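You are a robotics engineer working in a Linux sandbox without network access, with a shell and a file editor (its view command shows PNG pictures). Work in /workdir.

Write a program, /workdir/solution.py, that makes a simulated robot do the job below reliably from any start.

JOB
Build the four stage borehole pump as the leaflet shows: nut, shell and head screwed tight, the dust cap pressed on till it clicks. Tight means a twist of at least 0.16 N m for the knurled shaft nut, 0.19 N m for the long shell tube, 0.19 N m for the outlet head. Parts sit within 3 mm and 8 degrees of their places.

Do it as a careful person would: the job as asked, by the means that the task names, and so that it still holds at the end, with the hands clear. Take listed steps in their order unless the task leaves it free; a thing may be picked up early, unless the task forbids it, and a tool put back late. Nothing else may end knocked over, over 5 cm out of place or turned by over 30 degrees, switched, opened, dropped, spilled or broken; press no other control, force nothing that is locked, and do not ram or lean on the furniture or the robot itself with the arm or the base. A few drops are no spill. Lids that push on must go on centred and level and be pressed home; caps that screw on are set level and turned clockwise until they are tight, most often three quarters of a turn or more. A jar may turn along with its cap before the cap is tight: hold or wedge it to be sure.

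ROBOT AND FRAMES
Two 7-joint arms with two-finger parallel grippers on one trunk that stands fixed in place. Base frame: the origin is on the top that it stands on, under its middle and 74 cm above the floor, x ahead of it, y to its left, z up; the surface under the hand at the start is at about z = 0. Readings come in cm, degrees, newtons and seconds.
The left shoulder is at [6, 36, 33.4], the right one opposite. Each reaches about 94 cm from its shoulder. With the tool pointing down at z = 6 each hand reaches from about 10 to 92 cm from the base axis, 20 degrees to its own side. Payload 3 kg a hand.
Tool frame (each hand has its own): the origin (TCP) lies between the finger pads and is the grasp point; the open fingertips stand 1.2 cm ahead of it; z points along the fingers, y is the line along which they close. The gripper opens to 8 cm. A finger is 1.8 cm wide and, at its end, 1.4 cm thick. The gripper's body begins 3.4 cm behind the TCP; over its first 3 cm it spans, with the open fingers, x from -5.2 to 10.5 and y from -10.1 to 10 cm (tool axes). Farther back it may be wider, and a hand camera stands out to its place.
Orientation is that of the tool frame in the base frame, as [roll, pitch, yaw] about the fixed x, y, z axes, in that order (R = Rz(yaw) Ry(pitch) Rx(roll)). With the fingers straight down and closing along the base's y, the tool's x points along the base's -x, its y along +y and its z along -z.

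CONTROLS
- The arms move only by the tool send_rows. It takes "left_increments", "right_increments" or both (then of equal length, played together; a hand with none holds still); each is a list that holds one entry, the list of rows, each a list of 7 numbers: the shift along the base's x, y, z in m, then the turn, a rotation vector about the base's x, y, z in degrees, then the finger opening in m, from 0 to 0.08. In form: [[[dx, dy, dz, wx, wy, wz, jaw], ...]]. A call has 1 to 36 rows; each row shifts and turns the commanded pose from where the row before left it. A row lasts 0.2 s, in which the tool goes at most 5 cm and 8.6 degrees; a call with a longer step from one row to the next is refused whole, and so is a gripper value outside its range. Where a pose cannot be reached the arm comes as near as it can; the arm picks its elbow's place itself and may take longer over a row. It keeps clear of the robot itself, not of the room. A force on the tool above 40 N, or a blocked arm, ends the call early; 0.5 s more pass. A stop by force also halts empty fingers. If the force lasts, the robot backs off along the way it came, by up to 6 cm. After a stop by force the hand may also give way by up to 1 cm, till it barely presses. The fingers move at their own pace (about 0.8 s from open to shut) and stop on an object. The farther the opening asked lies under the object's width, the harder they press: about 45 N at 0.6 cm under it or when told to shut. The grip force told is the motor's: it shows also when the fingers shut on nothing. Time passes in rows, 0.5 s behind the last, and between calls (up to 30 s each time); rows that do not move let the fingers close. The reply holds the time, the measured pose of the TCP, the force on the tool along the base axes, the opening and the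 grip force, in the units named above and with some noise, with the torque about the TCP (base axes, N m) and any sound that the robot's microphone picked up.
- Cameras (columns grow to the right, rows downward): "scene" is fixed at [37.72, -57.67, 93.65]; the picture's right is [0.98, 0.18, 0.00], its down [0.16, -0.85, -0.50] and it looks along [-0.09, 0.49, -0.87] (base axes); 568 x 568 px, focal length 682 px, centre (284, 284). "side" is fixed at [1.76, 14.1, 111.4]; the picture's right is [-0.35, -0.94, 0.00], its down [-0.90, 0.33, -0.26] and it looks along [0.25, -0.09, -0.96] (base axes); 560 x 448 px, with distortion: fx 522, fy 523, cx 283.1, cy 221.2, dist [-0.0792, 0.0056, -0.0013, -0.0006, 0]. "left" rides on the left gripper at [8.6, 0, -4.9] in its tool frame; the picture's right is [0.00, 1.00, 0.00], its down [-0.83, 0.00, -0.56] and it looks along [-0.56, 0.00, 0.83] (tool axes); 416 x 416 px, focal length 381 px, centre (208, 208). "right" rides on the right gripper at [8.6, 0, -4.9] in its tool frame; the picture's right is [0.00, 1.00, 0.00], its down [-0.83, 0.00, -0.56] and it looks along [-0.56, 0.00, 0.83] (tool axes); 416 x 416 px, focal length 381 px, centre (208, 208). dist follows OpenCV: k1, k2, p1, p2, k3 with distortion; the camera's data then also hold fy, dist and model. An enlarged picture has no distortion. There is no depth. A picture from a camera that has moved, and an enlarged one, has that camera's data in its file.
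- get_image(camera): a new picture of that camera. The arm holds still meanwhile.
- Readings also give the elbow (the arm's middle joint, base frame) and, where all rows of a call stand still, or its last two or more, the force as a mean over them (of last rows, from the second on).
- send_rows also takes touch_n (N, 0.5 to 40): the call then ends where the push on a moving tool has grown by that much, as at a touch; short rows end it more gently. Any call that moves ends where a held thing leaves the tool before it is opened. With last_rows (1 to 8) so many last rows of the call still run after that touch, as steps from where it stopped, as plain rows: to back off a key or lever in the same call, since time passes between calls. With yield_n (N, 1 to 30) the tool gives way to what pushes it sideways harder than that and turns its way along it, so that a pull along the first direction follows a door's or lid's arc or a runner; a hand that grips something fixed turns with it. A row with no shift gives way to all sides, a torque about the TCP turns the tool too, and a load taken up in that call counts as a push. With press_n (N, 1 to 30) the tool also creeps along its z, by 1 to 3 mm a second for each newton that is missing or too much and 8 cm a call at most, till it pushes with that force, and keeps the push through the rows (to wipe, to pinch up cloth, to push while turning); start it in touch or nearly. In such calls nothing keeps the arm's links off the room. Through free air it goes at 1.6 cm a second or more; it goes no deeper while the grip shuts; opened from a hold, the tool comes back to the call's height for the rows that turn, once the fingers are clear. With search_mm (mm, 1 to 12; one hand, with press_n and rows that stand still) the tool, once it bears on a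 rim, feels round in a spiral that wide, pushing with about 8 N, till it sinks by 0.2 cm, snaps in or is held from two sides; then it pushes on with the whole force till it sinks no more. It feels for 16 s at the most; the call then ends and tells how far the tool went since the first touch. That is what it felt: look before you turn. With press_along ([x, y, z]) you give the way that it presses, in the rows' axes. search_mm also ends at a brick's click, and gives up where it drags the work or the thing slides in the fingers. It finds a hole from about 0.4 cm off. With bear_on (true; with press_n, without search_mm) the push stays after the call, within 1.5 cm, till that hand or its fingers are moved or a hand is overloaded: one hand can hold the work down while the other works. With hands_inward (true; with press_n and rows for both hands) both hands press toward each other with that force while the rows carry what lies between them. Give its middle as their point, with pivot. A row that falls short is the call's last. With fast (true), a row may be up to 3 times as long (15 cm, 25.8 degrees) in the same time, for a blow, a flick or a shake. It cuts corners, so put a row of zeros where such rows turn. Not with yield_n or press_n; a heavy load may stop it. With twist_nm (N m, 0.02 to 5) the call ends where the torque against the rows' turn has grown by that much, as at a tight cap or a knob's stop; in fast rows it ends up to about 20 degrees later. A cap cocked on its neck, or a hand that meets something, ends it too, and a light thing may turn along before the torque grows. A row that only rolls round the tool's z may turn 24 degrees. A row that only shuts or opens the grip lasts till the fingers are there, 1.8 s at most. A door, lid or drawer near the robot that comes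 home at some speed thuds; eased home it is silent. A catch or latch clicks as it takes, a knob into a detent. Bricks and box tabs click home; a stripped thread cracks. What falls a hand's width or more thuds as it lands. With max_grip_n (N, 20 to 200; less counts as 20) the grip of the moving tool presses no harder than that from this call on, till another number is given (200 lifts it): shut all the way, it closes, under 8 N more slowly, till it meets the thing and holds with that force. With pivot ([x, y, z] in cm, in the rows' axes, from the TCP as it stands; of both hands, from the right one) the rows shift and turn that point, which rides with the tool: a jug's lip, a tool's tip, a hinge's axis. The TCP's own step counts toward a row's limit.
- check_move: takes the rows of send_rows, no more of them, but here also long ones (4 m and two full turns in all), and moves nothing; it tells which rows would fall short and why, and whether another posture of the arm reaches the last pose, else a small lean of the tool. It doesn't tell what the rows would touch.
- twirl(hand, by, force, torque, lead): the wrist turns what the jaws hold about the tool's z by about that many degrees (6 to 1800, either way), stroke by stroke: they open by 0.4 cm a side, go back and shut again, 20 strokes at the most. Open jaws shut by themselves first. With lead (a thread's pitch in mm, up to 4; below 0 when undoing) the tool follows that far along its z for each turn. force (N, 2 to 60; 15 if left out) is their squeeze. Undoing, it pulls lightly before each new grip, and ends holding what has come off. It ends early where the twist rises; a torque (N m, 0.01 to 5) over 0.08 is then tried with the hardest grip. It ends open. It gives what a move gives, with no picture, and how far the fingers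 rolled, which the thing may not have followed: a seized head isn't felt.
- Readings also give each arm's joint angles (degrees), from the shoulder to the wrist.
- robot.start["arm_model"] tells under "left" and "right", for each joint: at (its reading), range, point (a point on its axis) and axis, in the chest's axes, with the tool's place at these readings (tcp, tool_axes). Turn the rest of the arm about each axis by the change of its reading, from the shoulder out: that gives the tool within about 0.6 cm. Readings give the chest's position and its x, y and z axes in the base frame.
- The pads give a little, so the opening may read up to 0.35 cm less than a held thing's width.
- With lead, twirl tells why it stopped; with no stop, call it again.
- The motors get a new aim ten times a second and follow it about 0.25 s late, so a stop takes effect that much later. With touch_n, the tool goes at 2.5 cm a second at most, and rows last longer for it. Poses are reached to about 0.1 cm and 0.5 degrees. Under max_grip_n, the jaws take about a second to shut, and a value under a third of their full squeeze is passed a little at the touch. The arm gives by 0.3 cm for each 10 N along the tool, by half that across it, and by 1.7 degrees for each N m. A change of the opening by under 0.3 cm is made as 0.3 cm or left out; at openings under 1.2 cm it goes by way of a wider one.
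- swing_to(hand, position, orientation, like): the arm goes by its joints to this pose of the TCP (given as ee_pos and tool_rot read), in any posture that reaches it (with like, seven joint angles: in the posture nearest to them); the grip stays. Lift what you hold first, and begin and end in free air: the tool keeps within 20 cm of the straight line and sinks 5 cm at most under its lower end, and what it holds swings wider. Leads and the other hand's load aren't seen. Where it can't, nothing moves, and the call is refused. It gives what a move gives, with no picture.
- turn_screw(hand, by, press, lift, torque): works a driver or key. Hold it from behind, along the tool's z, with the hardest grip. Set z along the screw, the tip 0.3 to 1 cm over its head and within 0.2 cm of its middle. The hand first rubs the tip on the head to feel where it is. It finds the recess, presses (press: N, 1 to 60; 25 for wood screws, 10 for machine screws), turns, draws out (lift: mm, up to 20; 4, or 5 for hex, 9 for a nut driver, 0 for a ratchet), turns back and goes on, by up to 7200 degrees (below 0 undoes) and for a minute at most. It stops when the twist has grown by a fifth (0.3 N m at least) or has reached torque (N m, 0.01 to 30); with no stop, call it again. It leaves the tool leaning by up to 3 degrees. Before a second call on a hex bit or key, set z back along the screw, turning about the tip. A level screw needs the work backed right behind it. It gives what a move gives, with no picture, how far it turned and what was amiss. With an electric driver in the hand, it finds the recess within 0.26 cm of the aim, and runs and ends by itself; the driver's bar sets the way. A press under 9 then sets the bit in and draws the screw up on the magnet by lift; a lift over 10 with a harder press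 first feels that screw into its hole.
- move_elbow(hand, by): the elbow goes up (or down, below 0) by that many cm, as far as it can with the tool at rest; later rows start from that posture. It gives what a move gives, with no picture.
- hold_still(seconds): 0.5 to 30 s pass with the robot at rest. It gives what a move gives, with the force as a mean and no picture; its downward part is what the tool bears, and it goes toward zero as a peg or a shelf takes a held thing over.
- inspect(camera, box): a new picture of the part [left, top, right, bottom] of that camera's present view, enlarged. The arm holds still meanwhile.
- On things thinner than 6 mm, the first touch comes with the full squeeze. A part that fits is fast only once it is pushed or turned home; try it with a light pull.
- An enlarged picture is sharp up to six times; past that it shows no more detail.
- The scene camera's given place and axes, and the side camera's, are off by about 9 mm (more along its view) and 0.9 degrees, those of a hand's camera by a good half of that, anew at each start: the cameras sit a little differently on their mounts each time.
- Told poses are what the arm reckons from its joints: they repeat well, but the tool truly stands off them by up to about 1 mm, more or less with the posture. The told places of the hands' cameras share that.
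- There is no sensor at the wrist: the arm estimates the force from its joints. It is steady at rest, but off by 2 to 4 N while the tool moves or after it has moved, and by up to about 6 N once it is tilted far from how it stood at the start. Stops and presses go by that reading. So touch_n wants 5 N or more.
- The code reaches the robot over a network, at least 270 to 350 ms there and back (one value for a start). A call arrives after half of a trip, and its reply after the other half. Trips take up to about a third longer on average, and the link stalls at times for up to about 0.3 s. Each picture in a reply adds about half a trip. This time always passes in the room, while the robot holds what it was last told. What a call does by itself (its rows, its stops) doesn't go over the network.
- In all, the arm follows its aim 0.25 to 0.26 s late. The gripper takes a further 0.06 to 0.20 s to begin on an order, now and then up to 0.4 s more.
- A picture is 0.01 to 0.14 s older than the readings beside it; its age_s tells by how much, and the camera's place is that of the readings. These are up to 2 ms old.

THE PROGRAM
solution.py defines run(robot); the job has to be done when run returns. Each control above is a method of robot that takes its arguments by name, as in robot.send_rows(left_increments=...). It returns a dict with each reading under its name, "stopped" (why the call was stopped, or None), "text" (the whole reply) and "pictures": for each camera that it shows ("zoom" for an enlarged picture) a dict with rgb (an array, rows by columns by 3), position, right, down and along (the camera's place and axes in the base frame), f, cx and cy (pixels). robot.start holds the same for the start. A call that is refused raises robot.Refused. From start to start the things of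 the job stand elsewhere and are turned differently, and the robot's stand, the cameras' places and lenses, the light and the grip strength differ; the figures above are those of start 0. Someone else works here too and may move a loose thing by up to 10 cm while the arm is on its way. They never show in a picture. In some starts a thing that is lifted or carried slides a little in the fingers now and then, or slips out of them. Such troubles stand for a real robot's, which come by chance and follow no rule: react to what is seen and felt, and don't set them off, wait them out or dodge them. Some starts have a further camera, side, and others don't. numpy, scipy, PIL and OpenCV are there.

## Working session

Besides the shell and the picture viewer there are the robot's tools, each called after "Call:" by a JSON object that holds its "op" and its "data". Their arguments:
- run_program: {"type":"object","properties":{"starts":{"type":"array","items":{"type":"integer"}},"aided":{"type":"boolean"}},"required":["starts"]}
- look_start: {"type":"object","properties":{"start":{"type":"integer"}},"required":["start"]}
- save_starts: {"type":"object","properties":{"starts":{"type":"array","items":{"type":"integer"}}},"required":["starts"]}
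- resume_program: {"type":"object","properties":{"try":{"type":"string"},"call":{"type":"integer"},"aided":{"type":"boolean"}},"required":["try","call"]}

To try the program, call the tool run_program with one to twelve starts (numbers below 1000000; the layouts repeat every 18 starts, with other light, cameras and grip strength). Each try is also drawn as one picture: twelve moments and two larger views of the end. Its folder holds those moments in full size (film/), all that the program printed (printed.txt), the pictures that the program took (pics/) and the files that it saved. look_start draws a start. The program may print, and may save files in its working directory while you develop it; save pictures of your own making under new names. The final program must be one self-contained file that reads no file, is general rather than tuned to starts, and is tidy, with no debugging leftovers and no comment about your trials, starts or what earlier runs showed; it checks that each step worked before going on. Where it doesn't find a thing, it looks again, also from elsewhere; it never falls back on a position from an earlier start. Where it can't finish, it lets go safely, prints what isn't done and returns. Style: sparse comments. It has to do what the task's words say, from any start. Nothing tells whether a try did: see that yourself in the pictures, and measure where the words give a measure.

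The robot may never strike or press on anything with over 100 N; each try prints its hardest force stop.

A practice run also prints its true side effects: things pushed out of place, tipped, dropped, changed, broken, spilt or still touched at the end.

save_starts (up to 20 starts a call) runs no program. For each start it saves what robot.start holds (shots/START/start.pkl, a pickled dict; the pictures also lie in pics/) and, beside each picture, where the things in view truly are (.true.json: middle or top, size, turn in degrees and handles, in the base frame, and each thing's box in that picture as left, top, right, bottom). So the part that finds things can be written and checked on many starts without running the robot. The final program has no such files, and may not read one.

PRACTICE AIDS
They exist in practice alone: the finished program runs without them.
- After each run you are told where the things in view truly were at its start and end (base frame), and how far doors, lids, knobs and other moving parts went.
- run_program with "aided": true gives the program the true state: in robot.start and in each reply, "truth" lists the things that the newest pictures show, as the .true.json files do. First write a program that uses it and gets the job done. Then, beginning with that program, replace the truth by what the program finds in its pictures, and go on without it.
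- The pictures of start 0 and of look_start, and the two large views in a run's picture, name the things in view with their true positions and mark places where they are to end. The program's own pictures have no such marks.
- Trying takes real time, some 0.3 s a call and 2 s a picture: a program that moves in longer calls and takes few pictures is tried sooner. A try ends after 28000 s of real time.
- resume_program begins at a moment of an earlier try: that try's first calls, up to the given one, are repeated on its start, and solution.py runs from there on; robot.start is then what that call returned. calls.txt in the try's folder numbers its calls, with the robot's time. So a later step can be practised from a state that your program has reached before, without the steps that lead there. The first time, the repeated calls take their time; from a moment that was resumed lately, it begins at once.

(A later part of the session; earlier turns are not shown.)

View /workdir/v/scenes0.png

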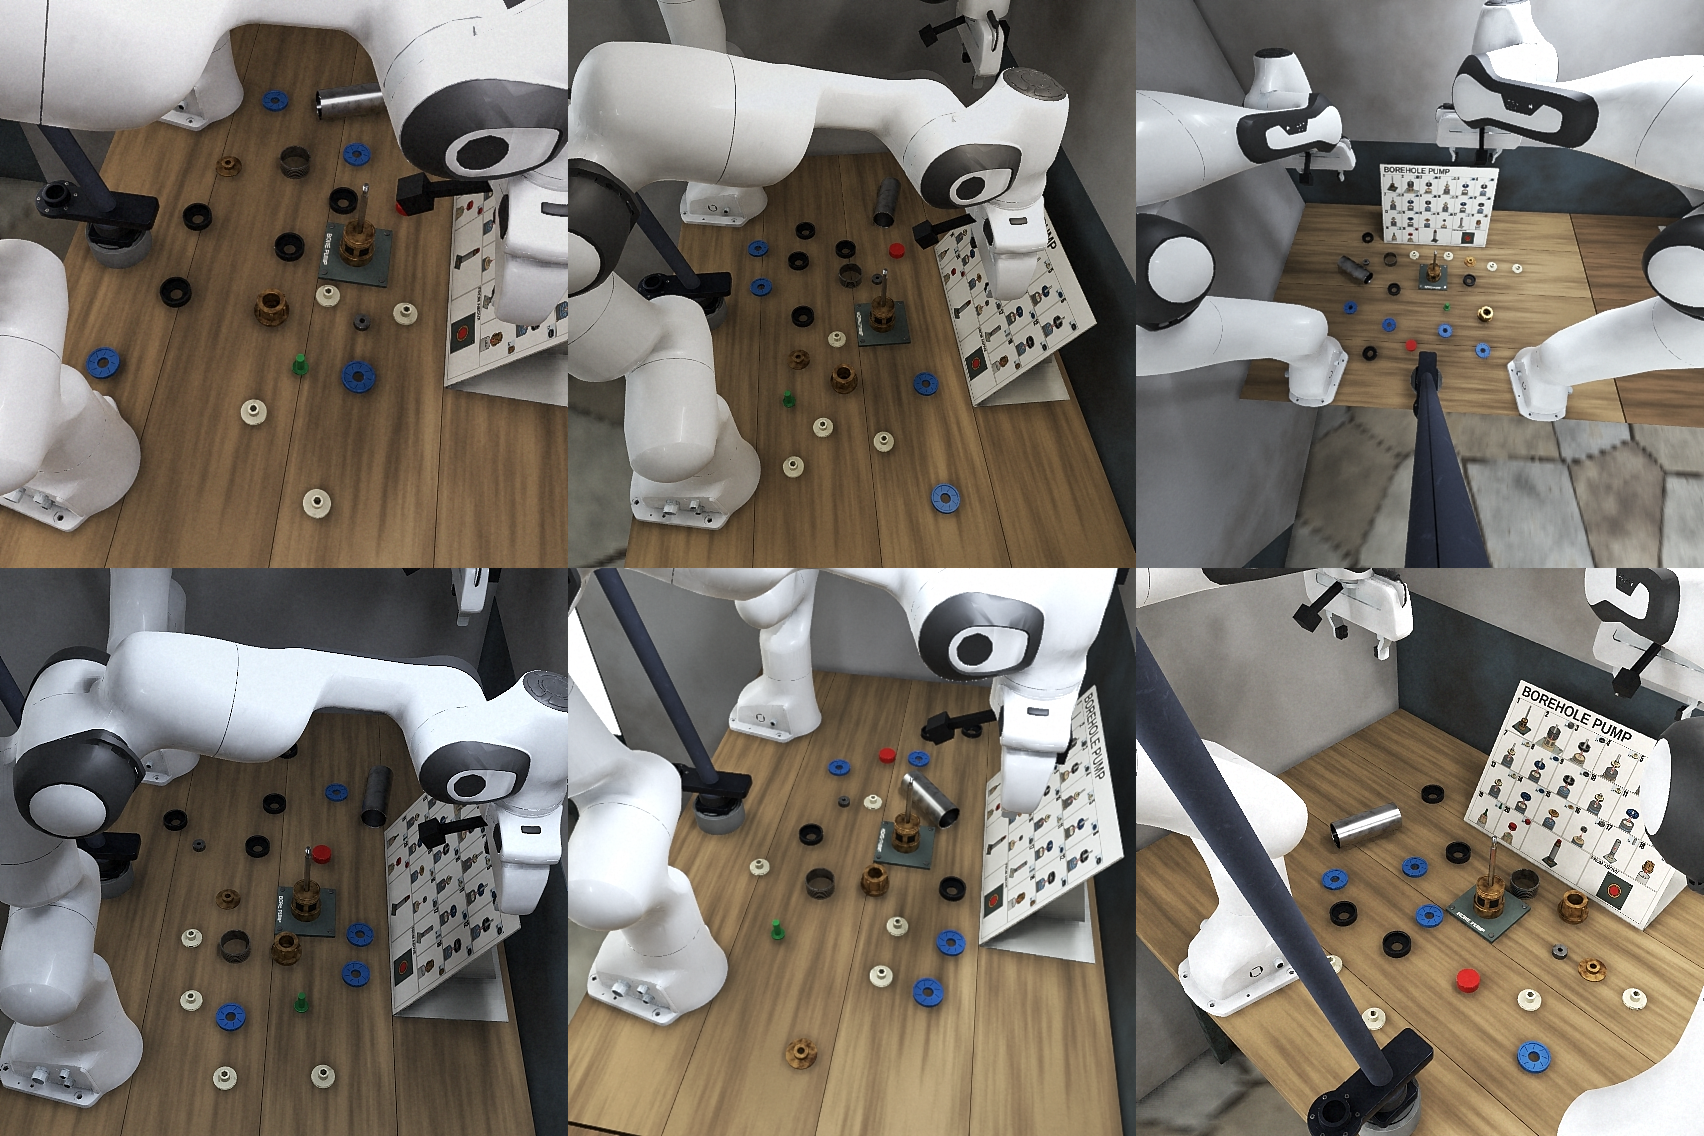

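View /workdir/v/scenes1.png

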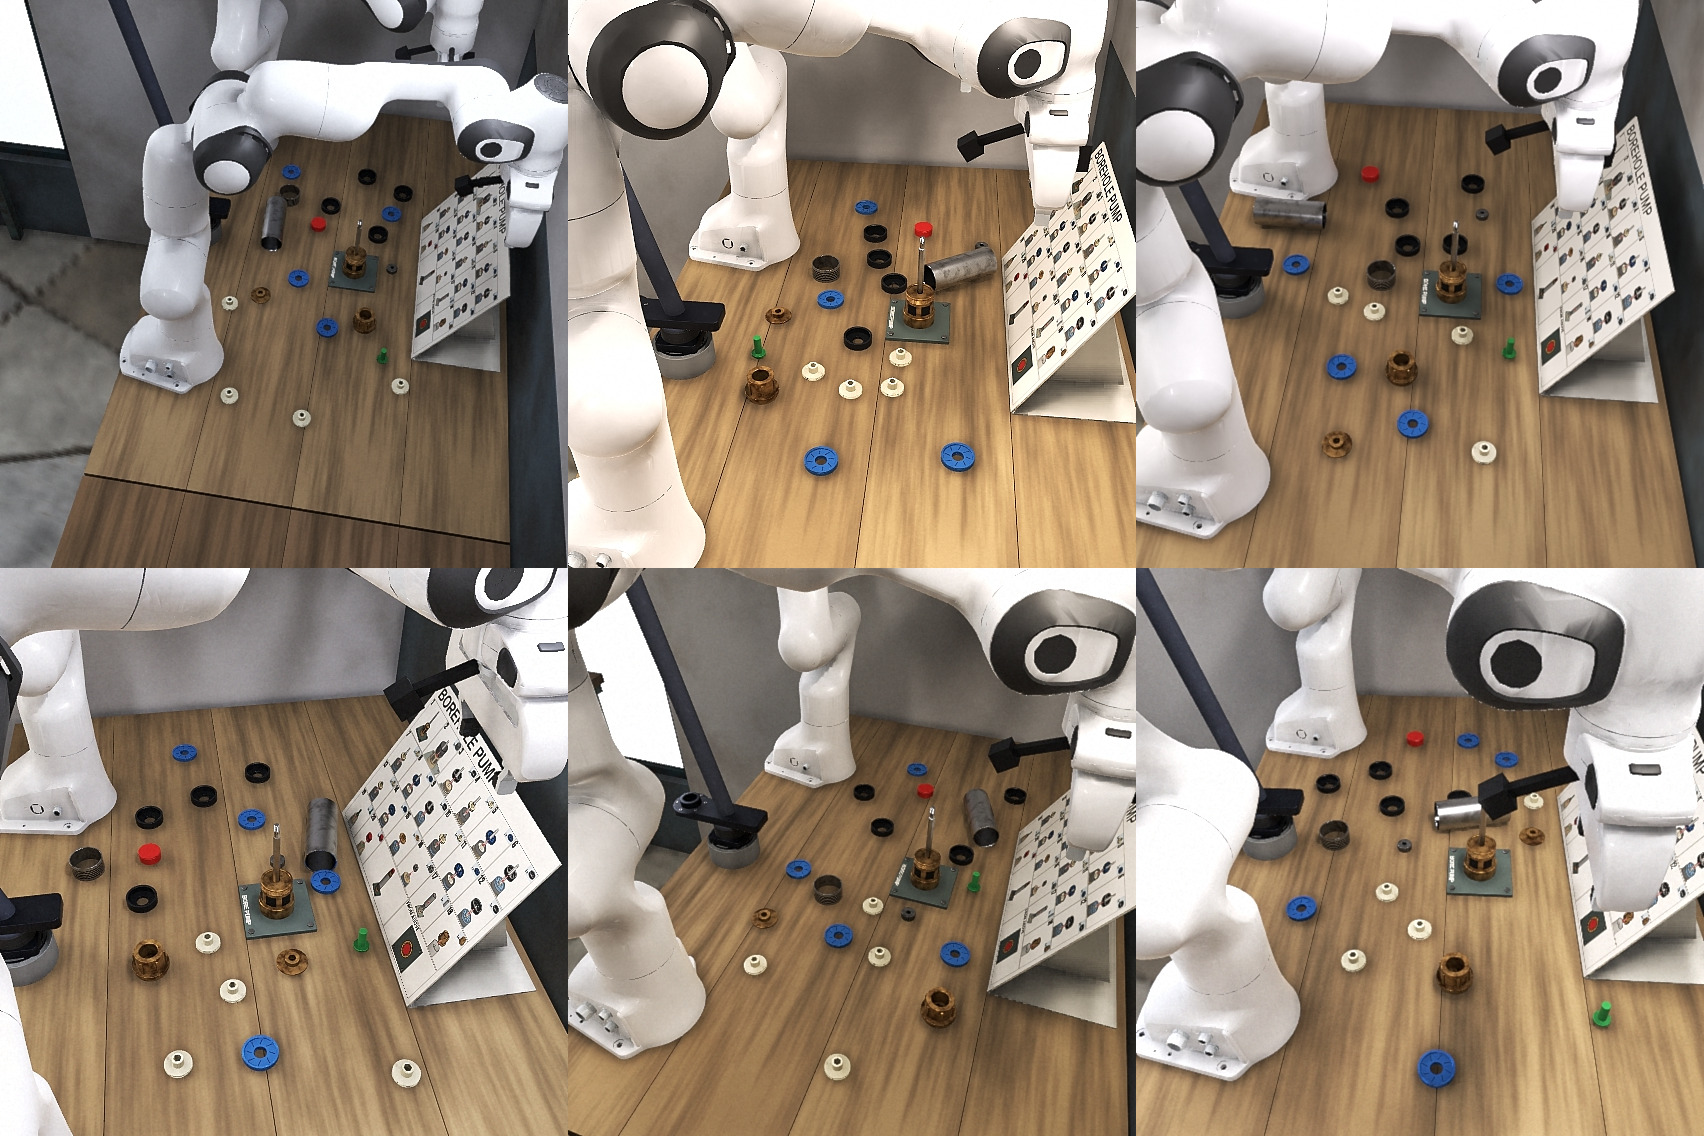

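View /workdir/v/scenes2.png

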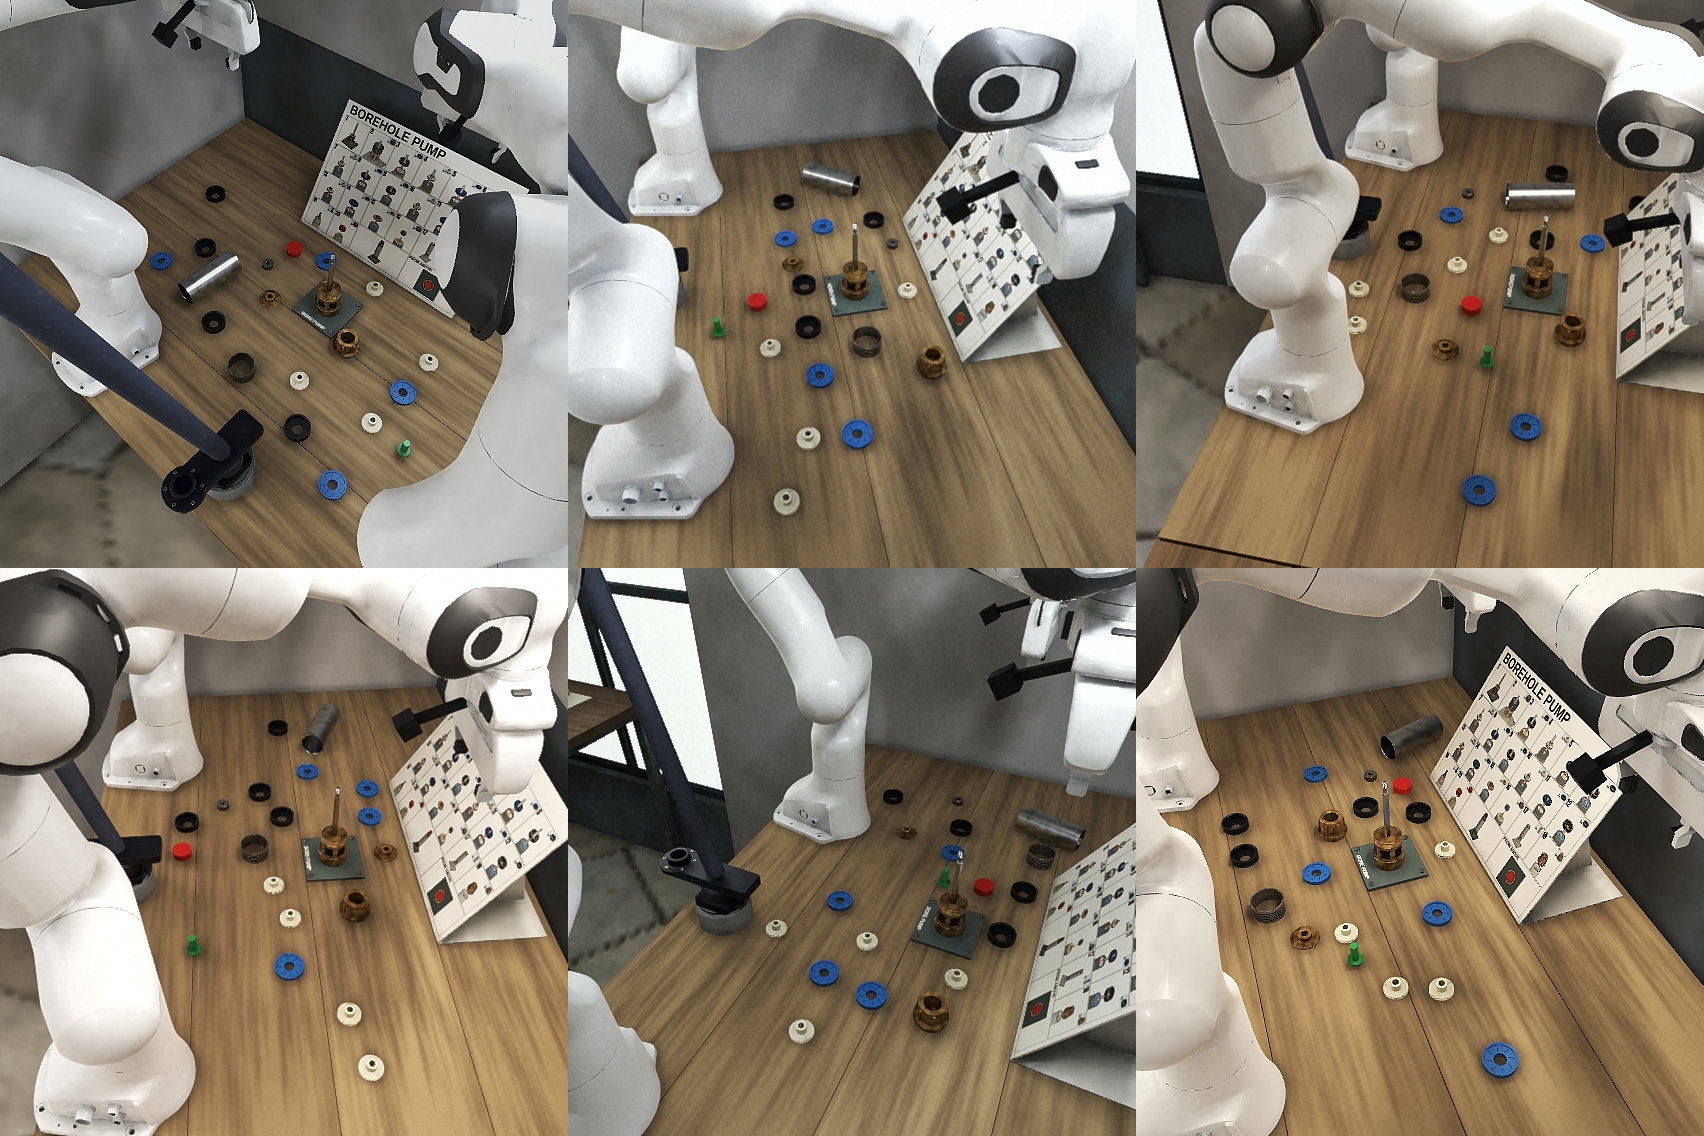

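```bash
cd /workdir; python3 -c "
import json,glob,collections
names=collections.Counter()
for s in range(18):
    T={}
    for f in glob.glob(f'shots/{s}/pics/*.true.json'):
        for t in json.load(open(f))['things']:
            T[(t['name'],tuple(t['centre']))]=t
    print(s,len(T),' '.join(f\"{k[0].split()[-1][:4]}({k[1][0]:.0f},{k[1][1]:.0f})\" for k in sorted(T)))
    for k,t in T.items(): names[(k[0],tuple(t['size']),tuple(t.keys()))]+=1
for n in names.items(): print(n)
"
```

```text
0 16 valv(33,-18) plat(4,-22) plat(19,36) plat(36,25) plat(41,-18) nut(41,-8) bowl(11,7) bowl(11,-8) bowl(28,3) bowl(35,14) impe(27,-25) impe(35,-4) impe(38,-36) impe(47,-6) slee(26,21) bear(14,19)
1 16 valv(18,-23) plat(11,18) plat(12,6) plat(45,-44) plat(46,-22) nut(39,6) bowl(21,13) bowl(22,-3) bowl(23,23) bowl(32,16) impe(19,-36) impe(25,-29) impe(29,-9) impe(36,-32) slee(33,7) bear(20,-14)
2 16 valv(26,-6) plat(11,-19) plat(17,-6) plat(18,14) plat(24,29) nut(44,26) bowl(8,19) bowl(32,14) bowl(38,-15) bowl(56,27) impe(44,-34) impe(45,-24) impe(48,7) impe(49,-7) slee(45,16) bear(46,-16)
3 16 valv(38,-26) plat(27,-29) plat(44,26) plat(48,-19) plat(48,-11) nut(17,9) bowl(11,16) bowl(28,9) bowl(31,22) bowl(33,39) impe(18,-13) impe(20,-26) impe(27,-40) impe(42,-38) slee(26,-15) bear(24,-4)
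4 16 valv(19,-26) plat(21,19) plat(38,26) plat(46,-33) plat(49,-22) nut(24,9) bowl(20,-2) bowl(40,35) bowl(48,-11) bowl(50,38) impe(12,-12) impe(30,10) impe(38,-31) impe(40,-20) slee(24,-14) bear(28,-46)
5 16 valv(44,-25) plat(21,-10) plat(24,39) plat(30,20) plat(37,31) nut(40,-1) bowl(19,32) bowl(21,20) bowl(45,27) bowl(55,44) impe(9,12) impe(11,25) impe(28,-3) impe(40,-15) slee(47,13) bear(40,-7)
6 16 valv(47,-30) plat(19,25) plat(26,-11) plat(34,-24) plat(46,14) nut(47,-4) bowl(30,14) bowl(38,26) bowl(43,6) bowl(48,22) impe(11,-20) impe(16,-44) impe(32,-47) impe(52,-36) slee(20,15) bear(18,-17)
7 16 valv(12,2) plat(22,18) plat(25,52) plat(26,-20) plat(46,-17) nut(50,39) bowl(28,41) bowl(28,8) bowl(30,32) bowl(33,24) impe(22,-1) impe(29,-4) impe(35,-3) impe(36,4) slee(20,27) bear(13,13)
8 16 valv(49,-9) plat(9,9) plat(21,-14) plat(34,-24) plat(49,7) nut(44,26) bowl(27,26) bowl(30,16) bowl(39,17) bowl(42,35) impe(18,2) impe(25,-1) impe(41,-6) impe(45,-29) slee(26,7) bear(22,-29)
9 16 valv(50,-6) plat(26,47) plat(32,-21) plat(37,25) plat(47,8) nut(40,14) bowl(18,9) bowl(19,28) bowl(29,33) bowl(40,38) impe(22,-21) impe(27,-1) impe(30,-10) impe(51,-27) slee(9,18) bear(39,-7)
10 16 valv(48,5) plat(14,-1) plat(28,41) plat(28,-14) plat(48,-12) nut(38,-5) bowl(18,28) bowl(26,17) bowl(44,13) bowl(51,38) impe(17,-24) impe(31,-5) impe(36,-16) impe(36,-36) slee(22,-5) bear(14,-14)
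11 16 valv(55,-34) plat(9,-16) plat(33,-42) plat(36,34) plat(44,27) nut(25,-0) bowl(8,17) bowl(18,22) bowl(22,10) bowl(35,13) impe(19,-26) impe(23,-12) impe(29,-19) impe(49,14) slee(12,1) bear(48,4)
12 16 valv(24,-21) plat(10,-15) plat(23,45) plat(33,-14) plat(48,17) nut(38,26) bowl(14,-4) bowl(19,24) bowl(32,40) bowl(46,52) impe(22,2) impe(24,-14) impe(42,-14) impe(49,5) slee(16,12) bear(32,20)
13 16 valv(11,-12) plat(26,13) plat(28,-25) plat(33,-37) plat(35,16) nut(50,7) bowl(28,27) bowl(28,-14) bowl(29,-2) bowl(47,16) impe(20,-46) impe(20,-17) impe(25,-36) impe(49,-8) slee(38,-20) bear(27,5)
14 16 valv(32,-26) plat(19,13) plat(34,-50) plat(40,-37) plat(48,9) nut(21,21) bowl(13,3) bowl(38,8) bowl(39,31) bowl(57,24) impe(6,-12) impe(8,-21) impe(23,-2) impe(30,8) slee(17,-11) bear(25,-24)
15 16 valv(12,-15) plat(28,-20) plat(36,30) plat(48,15) plat(49,23) nut(18,21) bowl(10,16) bowl(26,24) bowl(30,16) bowl(31,47) impe(27,-2) impe(29,-10) impe(37,-29) impe(39,-38) slee(24,7) bear(49,5)
16 16 valv(34,25) plat(18,12) plat(23,-5) plat(32,-5) plat(33,35) nut(29,54) bowl(14,49) bowl(32,44) bowl(48,16) bowl(49,28) impe(10,1) impe(24,-15) impe(26,5) impe(43,4) slee(50,40) bear(22,38)
17 16 valv(27,-20) plat(26,0) plat(32,29) plat(41,-42) plat(42,-15) nut(42,24) bowl(14,18) bowl(14,9) bowl(39,14) bowl(48,10) impe(27,-14) impe(31,-27) impe(38,-29) impe(49,-1) slee(16,-5) bear(21,-13)
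(('strainer sleeve', (5.4, 5.4, 2.8), ('name', 'centre', 'size', 'yaw', 'tilt', 'foot_top_z')), 15)
(('stage bowl', (4.9, 4.9, 1.6), ('name', 'centre', 'size', 'yaw', 'tilt', 'foot_top_z')), 63)
(('stage impeller', (3.7, 3.5, 1.8), ('name', 'centre', 'size', 'yaw', 'tilt', 'foot_top_z')), 72)
(('diffuser plate', (4.9, 4.9, 1.0), ('name', 'centre', 'size', 'yaw', 'tilt', 'foot_top_z')), 65)
(('top bearing', (4.7, 4.7, 1.4), ('name', 'centre', 'size', 'yaw', 'tilt', 'foot_top_z')), 17)
(('check valve', (2.4, 2.4, 4.2), ('name', 'centre', 'size', 'yaw', 'tilt', 'foot_top_z')), 18)
(('knurled shaft nut', (2.5, 2.5, 1.2), ('name', 'centre', 'size', 'yaw', 'tilt', 'foot_top_z')), 14)
(('strainer sleeve', (5.4, 5.4, 2.8), ('name', 'centre', 'size', 'yaw', 'tilt', 'foot_top_z', 'box')), 3)
(('stage bowl', (4.9, 4.9, 1.6), ('name', 'centre', 'size', 'yaw', 'tilt', 'foot_top_z', 'box')), 9)
(('diffuser plate', (4.9, 4.9, 1.0), ('name', 'centre', 'size', 'yaw', 'tilt', 'foot_top_z', 'box')), 7)
(('knurled shaft nut', (2.5, 2.5, 1.2), ('name', 'centre', 'size', 'yaw', 'tilt', 'foot_top_z', 'box')), 4)
(('top bearing', (4.7, 4.7, 1.4), ('name', 'centre', 'size', 'yaw', 'tilt', 'foot_top_z', 'box')), 1)
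```

```bash
cd /workdir; cat > solution.py <<'E'
import numpy as np, os, sys, time, pickle
from scipy.spatial.transform import Rotation as Rot

def run(robot):
    print(os.getcwd(), os.listdir('.'), os.path.exists('/workdir/shots'), sys.version)
    S = {'r': robot.start}
    print([ (t['name']) for t in robot.start.get('truth',[])])
    def pose(h):
        r = S['r']
        return np.array(r[h+'_ee_pos']), Rot.from_euler('xyz', r[h+'_tool_rot'], degrees=True)
    def move(h, p, R, jaw=0.08):
        p0, R0 = pose(h)
        d = (np.array(p)-p0)/100; w = (R*R0.inv()).as_rotvec(degrees=True)
        n = int(max(1, np.ceil(np.linalg.norm(d)/0.045), np.ceil(np.linalg.norm(w)/8)))
        r = robot.send_rows(**{h+'_increments': [[list(d/n)+list(w/n)+[jaw]]*n]})
        S['r'] = r
        print(r['text']); print(list(r), list(r.get('pictures',{})))
        return r
    D = Rot.from_euler('xyz', [-180,0,180], degrees=True)
    move('right', [35,-45,35], D)
    move('left', [42,5,30], Rot.from_euler('y',-15,degrees=True)*D)
    r = robot.get_image(camera='left')
    print(r['text'], r.get('truth'))
    for i in range(3):
        for j in range(3):
            robot.inspect(camera='left', box=[j*130,30+i*110,j*130+156,30+i*110+156])
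    r=move('left', [44,4,22], D)
    r = robot.get_image(camera='left')
    print(r.get('truth'))
    r=robot.inspect(camera='left', box=[130,0,286,156])
    print(r['text'], {k:(v if k!='rgb' else v.shape) for k,v in r['pictures']['zoom'].items()})
E
```

```text
(no output)
```

Call:
{"op": "run_program", "data": {"starts": [0], "aided": true}}

```text
start 0: the program ran to its end; ended at 14 s after 15 calls; force stops 0; side effects: none; picture: runs/002_start0/film.png
truly, at the start (base frame, cm): strainer sleeve middle [25.7, 20.9, 1.4], turned -80.0 degrees; stage bowl middle [11.4, -8.1, 0.8], turned 74.0 degrees; stage impeller middle [47.3, -5.7, 0.9], turned 15.0 degrees; diffuser plate middle [19.4, 36.0, 0.5], turned 58.0 degrees; stage bowl middle [27.6, 3.3, 0.8], turned -58.0 degrees; stage impeller middle [37.9, -36.4, 0.9], turned -25.0 degrees; diffuser plate middle [36.2, 25.2, 0.5], turned 114.0 degrees; stage bowl middle [35.1, 14.2, 0.8], turned 64.0 degrees; stage impeller middle [27.2, -25.3, 0.9], turned 167.0 degrees; diffuser plate middle [3.7, -21.6, 0.5], turned -147.0 degrees; stage bowl middle [11.3, 6.8, 0.8], turned -146.0 degrees; stage impeller middle [35.0, -4.5, 0.9], turned -165.0 degrees; diffuser plate middle [41.3, -17.5, 0.5], turned -23.0 degrees; top bearing middle [14.0, 19.0, 0.7], turned 58.0 degrees; check valve middle [32.7, -17.5, 2.1], turned -96.0 degrees; knurled shaft nut middle [40.8, -8.4, 0.6], turned -108.0 degrees
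truly, at the end (base frame, cm): strainer sleeve middle [25.7, 20.9, 1.4], turned -80.0 degrees; stage bowl middle [11.4, -8.1, 0.8], turned 74.0 degrees; stage impeller middle [47.3, -5.7, 0.9], turned 15.0 degrees; diffuser plate middle [19.4, 36.0, 0.5], turned 58.0 degrees; stage bowl middle [27.6, 3.3, 0.8], turned -58.0 degrees; stage impeller middle [37.9, -36.4, 0.9], turned -25.0 degrees; diffuser plate middle [36.2, 25.2, 0.5], turned 114.0 degrees; stage bowl middle [35.1, 14.2, 0.8], turned 64.0 degrees; stage impeller middle [27.2, -25.3, 0.9], turned 167.0 degrees; diffuser plate middle [3.7, -21.6, 0.5], turned -147.0 degrees; stage bowl middle [11.3, 6.8, 0.8], turned -146.0 degrees; stage impeller middle [35.0, -4.5, 0.9], turned -165.0 degrees; diffuser plate middle [41.3, -17.5, 0.5], turned -23.0 degrees; top bearing middle [14.0, 19.0, 0.7], turned 58.0 degrees; check valve middle [32.7, -17.5, 2.1], turned -96.0 degrees; knurled shaft nut middle [40.8, -8.4, 0.6], turned -108.0 degrees
 a turn about the tool's z of", 'chest position', 'chest axes', 'truth', 'pictures'] []
[{'name': 'strainer sleeve', 'centre': [25.7, 20.9, 1.4], 'size': [5.4, 5.4, 2.8], 'yaw': -80.0, 'tilt': 0, 'foot_top_z': [0.0, 2.8]}, {'name': 'stage bowl', 'centre': [11.4, -8.1, 0.8], 'size': [4.9, 4.9, 1.6], 'yaw': 74.0, 'tilt': 0, 'foot_top_z': [0.0, 1.6]}, {'name': 'stage impeller', 'centre': [47.3, -5.7, 0.9], 'size': [3.7, 3.5, 1.8], 'yaw': 15.0, 'tilt': 0, 'foot_top_z': [0.0, 1.8]}, {'name': 'diffuser plate', 'centre': [19.4, 36.0, 0.5], 'size': [4.9, 4.9, 1.0], 'yaw': 58.0, 'tilt': 0, 'foot_top_z': [0.0, 1.0]}, {'name': 'stage bowl', 'centre': [27.6, 3.3, 0.8], 'size': [4.9, 4.9, 1.6], 'yaw': -58.0, 'tilt': 0, 'foot_top_z': [0.0, 1.6]}, {'name': 'stage impeller', 'centre':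 [37.9, -36.4, 0.9], 'size': [3.7, 3.5, 1.8], 'yaw': -25.0, 'tilt': 0, 'foot_top_z': [0.0, 1.8]}, {'name': 'diffuser plate', 'centre': [36.2, 25.2, 0.5], 'size': [4.9, 4.9, 1.0], 'yaw': 114.0, 'tilt': 0, 'foot_top_z': [0.0, 1.0]}, {'name': 'stage bowl', 'centre': [35.1, 14.2, 0.8], 'size': [4.9, 4.9, 1.6], 'yaw': 64.0, 'tilt': 0, 'foot_top_z': [0.0, 1.6]}, {'name': 'stage impeller', 'centre': [27.2, -25.3, 0.9], 'size': [3.7, 3.5, 1.8], 'yaw': 167.0, 'tilt': 0, 'foot_top_z': [0.0, 1.8]}, {'name': 'diffuser plate', 'centre': [3.7, -21.6, 0.5], 'size': [4.9, 4.9, 1.0], 'yaw': -147.0, 'tilt': 0, 'foot_top_z': [0.0, 1.0]}, {'name': 'stage bowl', 'centre': [11.3, 6.8, 0.8], 'size': [4.9, 4.9, 1.6], 'yaw': -146.0, 'tilt': 0, 'foot_top_z': [0.0, 1.6]}, {'name': 'stage impeller', 'centre': [35.0, -4.5, 0.9], 'size': [3.7, 3.5, 1.8], 'yaw': -165.0, 'tilt': 0, 'foot_top_z': [0.0, 1.8]}, {'name': 'diffuser plate', 'centre': [41.3, -17.5, 0.5], 'size': [4.9, 4.9, 1.0], 'yaw': -23.0, 'tilt': 0, 'foot_top_z': [0.0, 1.0]}, {'name': 'top bearing', 'centre': [14.0, 19.0, 0.7], 'size': [4.7, 4.7, 1.4], 'yaw': 58.0, 'tilt': 0, 'foot_top_z': [0.0, 1.4]}, {'name': 'check valve', 'centre': [32.7, -17.5, 2.1], 'size': [2.4, 2.4, 4.2], 'yaw': -96.0, 'tilt': 0, 'foot_top_z': [0.0, 4.2]}, {'name': 'knurled shaft nut', 'centre': [40.8, -8.4, 0.6], 'size': [2.5, 2.5, 1.2], 'yaw': -108.0, 'tilt': 0, 'foot_top_z': [0.0, 1.2]}]
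2.67 times; it has an f, cx and cy of its own {'position': array([35.43,  4.02, 26.98]), 'right': array([ 4.0e-04,  1.0e+00, -3.1e-03]), 'down': array([0.8297, 0.0014, 0.5581]), 'along': array([ 0.5581, -0.0028, -0.8297]), 'f': 1014.8, 'cx': 208.0, 'cy': 554.7, 'age_s': 0.037, 'rgb': (416, 416, 3)}
```

```bash
cd /workdir; ls runs runs/002_start0 runs/002_start0/pics; cut -c1-700 runs/002_start0/printed.txt; cat runs/002_start0/calls.txt | cut -c1-200
```

```text
runs:
002_start0

runs/002_start0:
calls.txt
film
film.png
pics
printed.txt
solution.py

runs/002_start0/pics:
000_left.json
000_left.png
000_right.json
000_right.png
000_scene.json
000_scene.png
000_side.json
000_side.png
004_left.json
004_left.png
005_zoom.json
005_zoom.png
006_zoom.json
006_zoom.png
007_zoom.json
007_zoom.png
008_zoom.json
008_zoom.png
009_zoom.json
009_zoom.png
010_zoom.json
010_zoom.png
011_zoom.json
011_zoom.png
012_zoom.json
012_zoom.png
014_zoom.json
014_zoom.png
016_left.json
016_left.png
017_zoom.json
017_zoom.png
/workdir/runs/002_start0 ['.link', 'solution.py', 'printed.txt', 'pics'] True 3.13.15 (main, Aug  5 2026, 12:25:43) [GCC 15.3.0]
['strainer sleeve', 'stage bowl', 'stage impeller', 'diffuser plate', 'stage bowl', 'stage impeller', 'diffuser plate', 'stage bowl', 'stage impeller', 'diffuser plate', 'stage bowl', 'stage impeller', 'diffuser plate', 'top bearing', 'check valve', 'knurled shaft nut']
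t: 3.0
left_ee_pos: [54.24, 29.14, 44.86]
left_tool_rot: [-180.0, 0.0, 180.0]
left_contact_force: [-1.4, 2.0, -0.7]
left_wrist_torque: [-0.28, -0.08, 0.03]
left_grip_width: 8.0
left_finger_force: 0.0
left_joint angles: [4.4, -13.5, 3.3, 116.3, 0.8, 77.2, 7.5]
left_elbow: [6.58, 35.49, 66.12]
right_ee_pos: [35.11, -45.0, 35.11]
right_tool_rot: [-180.0, 0.0, 180.0]
right_contact_force: [1.7, 0.1, -1.6]
right_wrist_torque: [0.22, 0.08, 0.16]
right_grip_width: 8.0
right_finger_force: 0.0
right_joint angles: [-1.9, -47.7, -13.3, 156.2, -10.3, 71.1, -7.5]
right_elbow: [-12.0, -37.31, 60.59]
right joints allow a turn about the tool's z of: [190.0, -250.0]
chest position: [-0.01, -0.01, 33.41]
chest axes: [[1.0, -0.0001, 0.0], [0.0001, 1.0, 0.0], [0.0, 0.0, 1.0]]
['stopped', 'text', 't', 'left_ee_pos', 'left_tool_rot', 'left_contact_force', 'left_wrist_torque', 'left_grip_width', 'left_finger_force', 'left_joint angles', 'left_elbow', 'right_ee_pos', 'right_tool_rot', 'right_contact_force', 'right_wrist_torque', 'right_grip_width', 'right_finger_force', 'right_joint angles', 'right_elbow', "right joints allow a turn about the tool's z of", 'chest position', 'chest axes', 'truth', 'pictures'] []
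t: 5.3
left_ee_pos: [41.98, 5.03, 30.05]
left_tool_rot: [179.9, 15.1, -179.8]
left_contact_force: [-1.7, 2.7, -1.0]
left_wrist_torque: [-0.46, 0.14, -0.05]
left_grip_width: 8.0
left_finger_force: 0.1
left_joint angles: [13.6, -17.3, 29.3, 143.7, -2.9, 40.4, 44.9]
left_elbow: [2.6, 32.7, 65.68]
right_ee_pos: [35.11, -45.0, 35.11]
right_tool_rot: [-180.0, 0.0, 180.0]
right_contact_force: [1.5, 0.2, -1.7]
right_wrist_torque: [0.27, 0.01, 0.3]
right_grip_width: 8.0
right_finger_force: 0.0
right_joint angles: [-1.9, -47.8, -13.3, 156.2, -10.4, 71.1, -7.5]
right_elbow: [-12.0, -37.31, 60.59]
left joints allow a turn about the tool's z of: [270.0, -110.0]
chest position: [-0.01, -0.01, 33.41]
chest axes: [[1.0, 0.0, 0.0], [0.0, 1.0, 0.0], [0.0, 0.0, 1.0]]
['stopped', 'text', 't', 'left_ee_pos', 'left_tool_rot', 'left_contact_force', 'left_wrist_torque', 'left_grip_width', 'left_finger_force', 'left_joint angles', 'left_elbow', 'right_ee_pos', 'right_tool_rot', 'right_contact_force', 'right_wrist_torque', 'right_grip_width', 'right_finger_force', 'right_joint angles', 'right_elbow', "left joints allow a turn about the tool's z of", 'chest position', 'chest axes', 'truth', 'pictures'] []
taken [{'name': 'strainer sleeve', 'centre': [25.7, 20.9, 1.4], 'size': [5.4, 5.4, 2.8], 'yaw': -80.0, 'tilt': 0, 'foot_top_z': [0.0, 2.8]}, {'name': 'stage bowl', 'centre': [11.4, -8.1, 0.8], 'size': [4.9, 4.9, 1.6], 'yaw': 74.0, 'tilt': 0, 'foot_top_z': [0.0, 1.6]}, {'name': 'stage impeller', 'centre': [47.3, -5.7, 0.9], 'size': [3.7, 3.5, 1.8], 'yaw': 15.0, 'tilt': 0, 'foot_top_z': [0.0, 1.8]}, {'name': 'diffuser plate', 'centre': [19.4, 36.0, 0.5], 'size': [4.9, 4.9, 1.0], 'yaw': 58.0, 'tilt': 0, 'foot_top_z': [0.0, 1.0]}, {'name': 'stage bowl', 'centre': [27.6, 3.3, 0.8], 'size': [4.9, 4.9,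 1.6], 'yaw': -58.0, 'tilt': 0, 'foot_top_z': [0.0, 1.6]}, {'name': 'stage impeller', 'centre': [3
t: 12.6
left_ee_pos: [44.03, 3.99, 22.0]
left_tool_rot: [-179.9, -0.4, 179.9]
left_contact_force: [-1.9, -1.4, 1.2]
left_wrist_torque: [-0.05, 0.15, 0.19]
left_grip_width: 8.0
left_finger_force: 0.1
left_joint angles: [12.5, 0.7, 27.5, 135.9, 0.0, 43.8, 39.9]
left_elbow: [12.7, 30.6, 64.89]
right_ee_pos: [35.11, -45.03, 35.1]
right_tool_rot: [-180.0, 0.0, 180.0]
right_contact_force: [1.1, -0.4, -1.5]
right_wrist_torque: [0.16, 0.21, -0.03]
right_grip_width: 8.0
right_finger_force: 0.2
right_joint angles: [-1.9, -47.7, -13.3, 156.2, -10.4, 71.0, -7.5]
right_elbow: [-12.0, -37.31, 60.59]
left joints allow a turn about the tool's z of: [240.0, -70.0]
chest position: [-0.01, -0.01, 33.41]
chest axes: [[1.0, -0.0001, 0.0], [0.0001, 1.0, 0.0], [0.0, 0.0, 1.0]]
['stopped', 'text', 't', 'left_ee_pos', 'left_tool_rot', 'left_contact_force', 'left_wrist_torque', 'left_grip_width', 'left_finger_force', 'left_joint angles', 'left_elbow', 'right_ee_pos', 'right_tool_rot', 'right_contact_force', 'right_wrist_torque', 'right_grip_width', 'right_finger_force', 'right_joint angles', 'right_elbow', "left joints allow a turn about the tool's z of", 'chest position', 'chest axes', 'truth', 'pictures'] []
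[{'name': 'strainer sleeve', 'centre': [25.7, 20.9, 1.4], 'size': [5.4, 5.4, 2.8], 'yaw': -80.0, 'tilt': 0, 'foot_top_z': [0.0, 2.8]}, {'name': 'stage bowl', 'centre': [11.4, -8.1, 0.8], 'size': [4.9, 4.9, 1.6], 'yaw': 74.0, 'tilt': 0, 'foot_top_z': [0.0, 1.6]}, {'name': 'stage impeller', 'centre': [47.3, -5.7, 0.9], 'size': [3.7, 3.5, 1.8], 'yaw': 15.0, 'tilt': 0, 'foot_top_z': [0.0, 1.8]}, {'name': 'diffuser plate', 'centre': [19.4, 36.0, 0.5], 'size': [4.9, 4.9, 1.0], 'yaw': 58.0, 'tilt': 0, 'foot_top_z': [0.0, 1.0]}, {'name': 'stage bowl', 'centre': [27.6, 3.3, 0.8], 'size': [4.9, 4.9, 1.6], 'yaw': -58.0, 'tilt': 0, 'foot_top_z': [0.0, 1.6]}, {'name': 'stage impeller', 'centre': [37.9, -
2.67 times; it has an f, cx and cy of its own {'position': array([35.43,  4.02, 26.98]), 'right': array([ 4.0e-04,  1.0e+00, -3.1e-03]), 'down': array([0.8297, 0.0014, 0.5581]), 'along': array([ 0.5581, -0.0028, -0.8297]), 'f': 1014.8, 'cx': 208.0, 'cy': 554.7, 'age_s': 0.037, 'rgb': (416, 416, 3)}
1 3.0 s send_rows
2 5.3 s send_rows
3 5.6 s get_image
4 6.2 s inspect
5 6.8 s inspect
6 7.3 s inspect
7 7.9 s inspect
8 8.6 s inspect
9 9.3 s inspect
10 9.8 s inspect
11 10.4 s inspect
12 11.0 s inspect
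13 12.6 s send_rows
14 13.0 s get_image
15 13.5 s inspect
```

```bash
cd /workdir; cat > mont.py <<'E'
import sys, cv2, numpy as np
def montage(files, out, cols=3, size=None, rot=False, label=True):
    ims=[]
    for f in files:
        im=cv2.imread(f) if isinstance(f,str) else f.copy()
        if size: im=cv2.resize(im,(size,size),interpolation=cv2.INTER_CUBIC if size>im.shape[0] else cv2.INTER_AREA)
        if rot: im=np.ascontiguousarray(im[::-1,::-1])
        if label and isinstance(f,str): cv2.putText(im,f.split('/')[-1][:-4],(3,14),0,0.45,(0,255,255),1)
        ims.append(im)
    H=max(i.shape[0] for i in ims); W=max(i.shape[1] for i in ims)
    ims=[cv2.copyMakeBorder(i,0,H-i.shape[0],0,W-i.shape[1],0) for i in ims]
    while len(ims)%cols: ims.append(np.zeros_like(ims[0]))
    cv2.imwrite(out,np.vstack([np.hstack(ims[i:i+cols]) for i in range(0,len(ims),cols)]))
if __name__=='__main__':
    out,cols,size=sys.argv[1],int(sys.argv[2]),int(sys.argv[3])
    montage(sys.argv[4:],out,cols,abs(size) or None,size<0)
E
python3 mont.py v/a.png 3 -560 $(ls runs/002_start0/pics/0{05,06,07,08,09,10,11,12,14}_zoom.png | tac);  python3 mont.py v/b.png 3 -560 runs/002_start0/pics/{004_left,016_left,017_zoom}.png
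```

```text
(no output)
```

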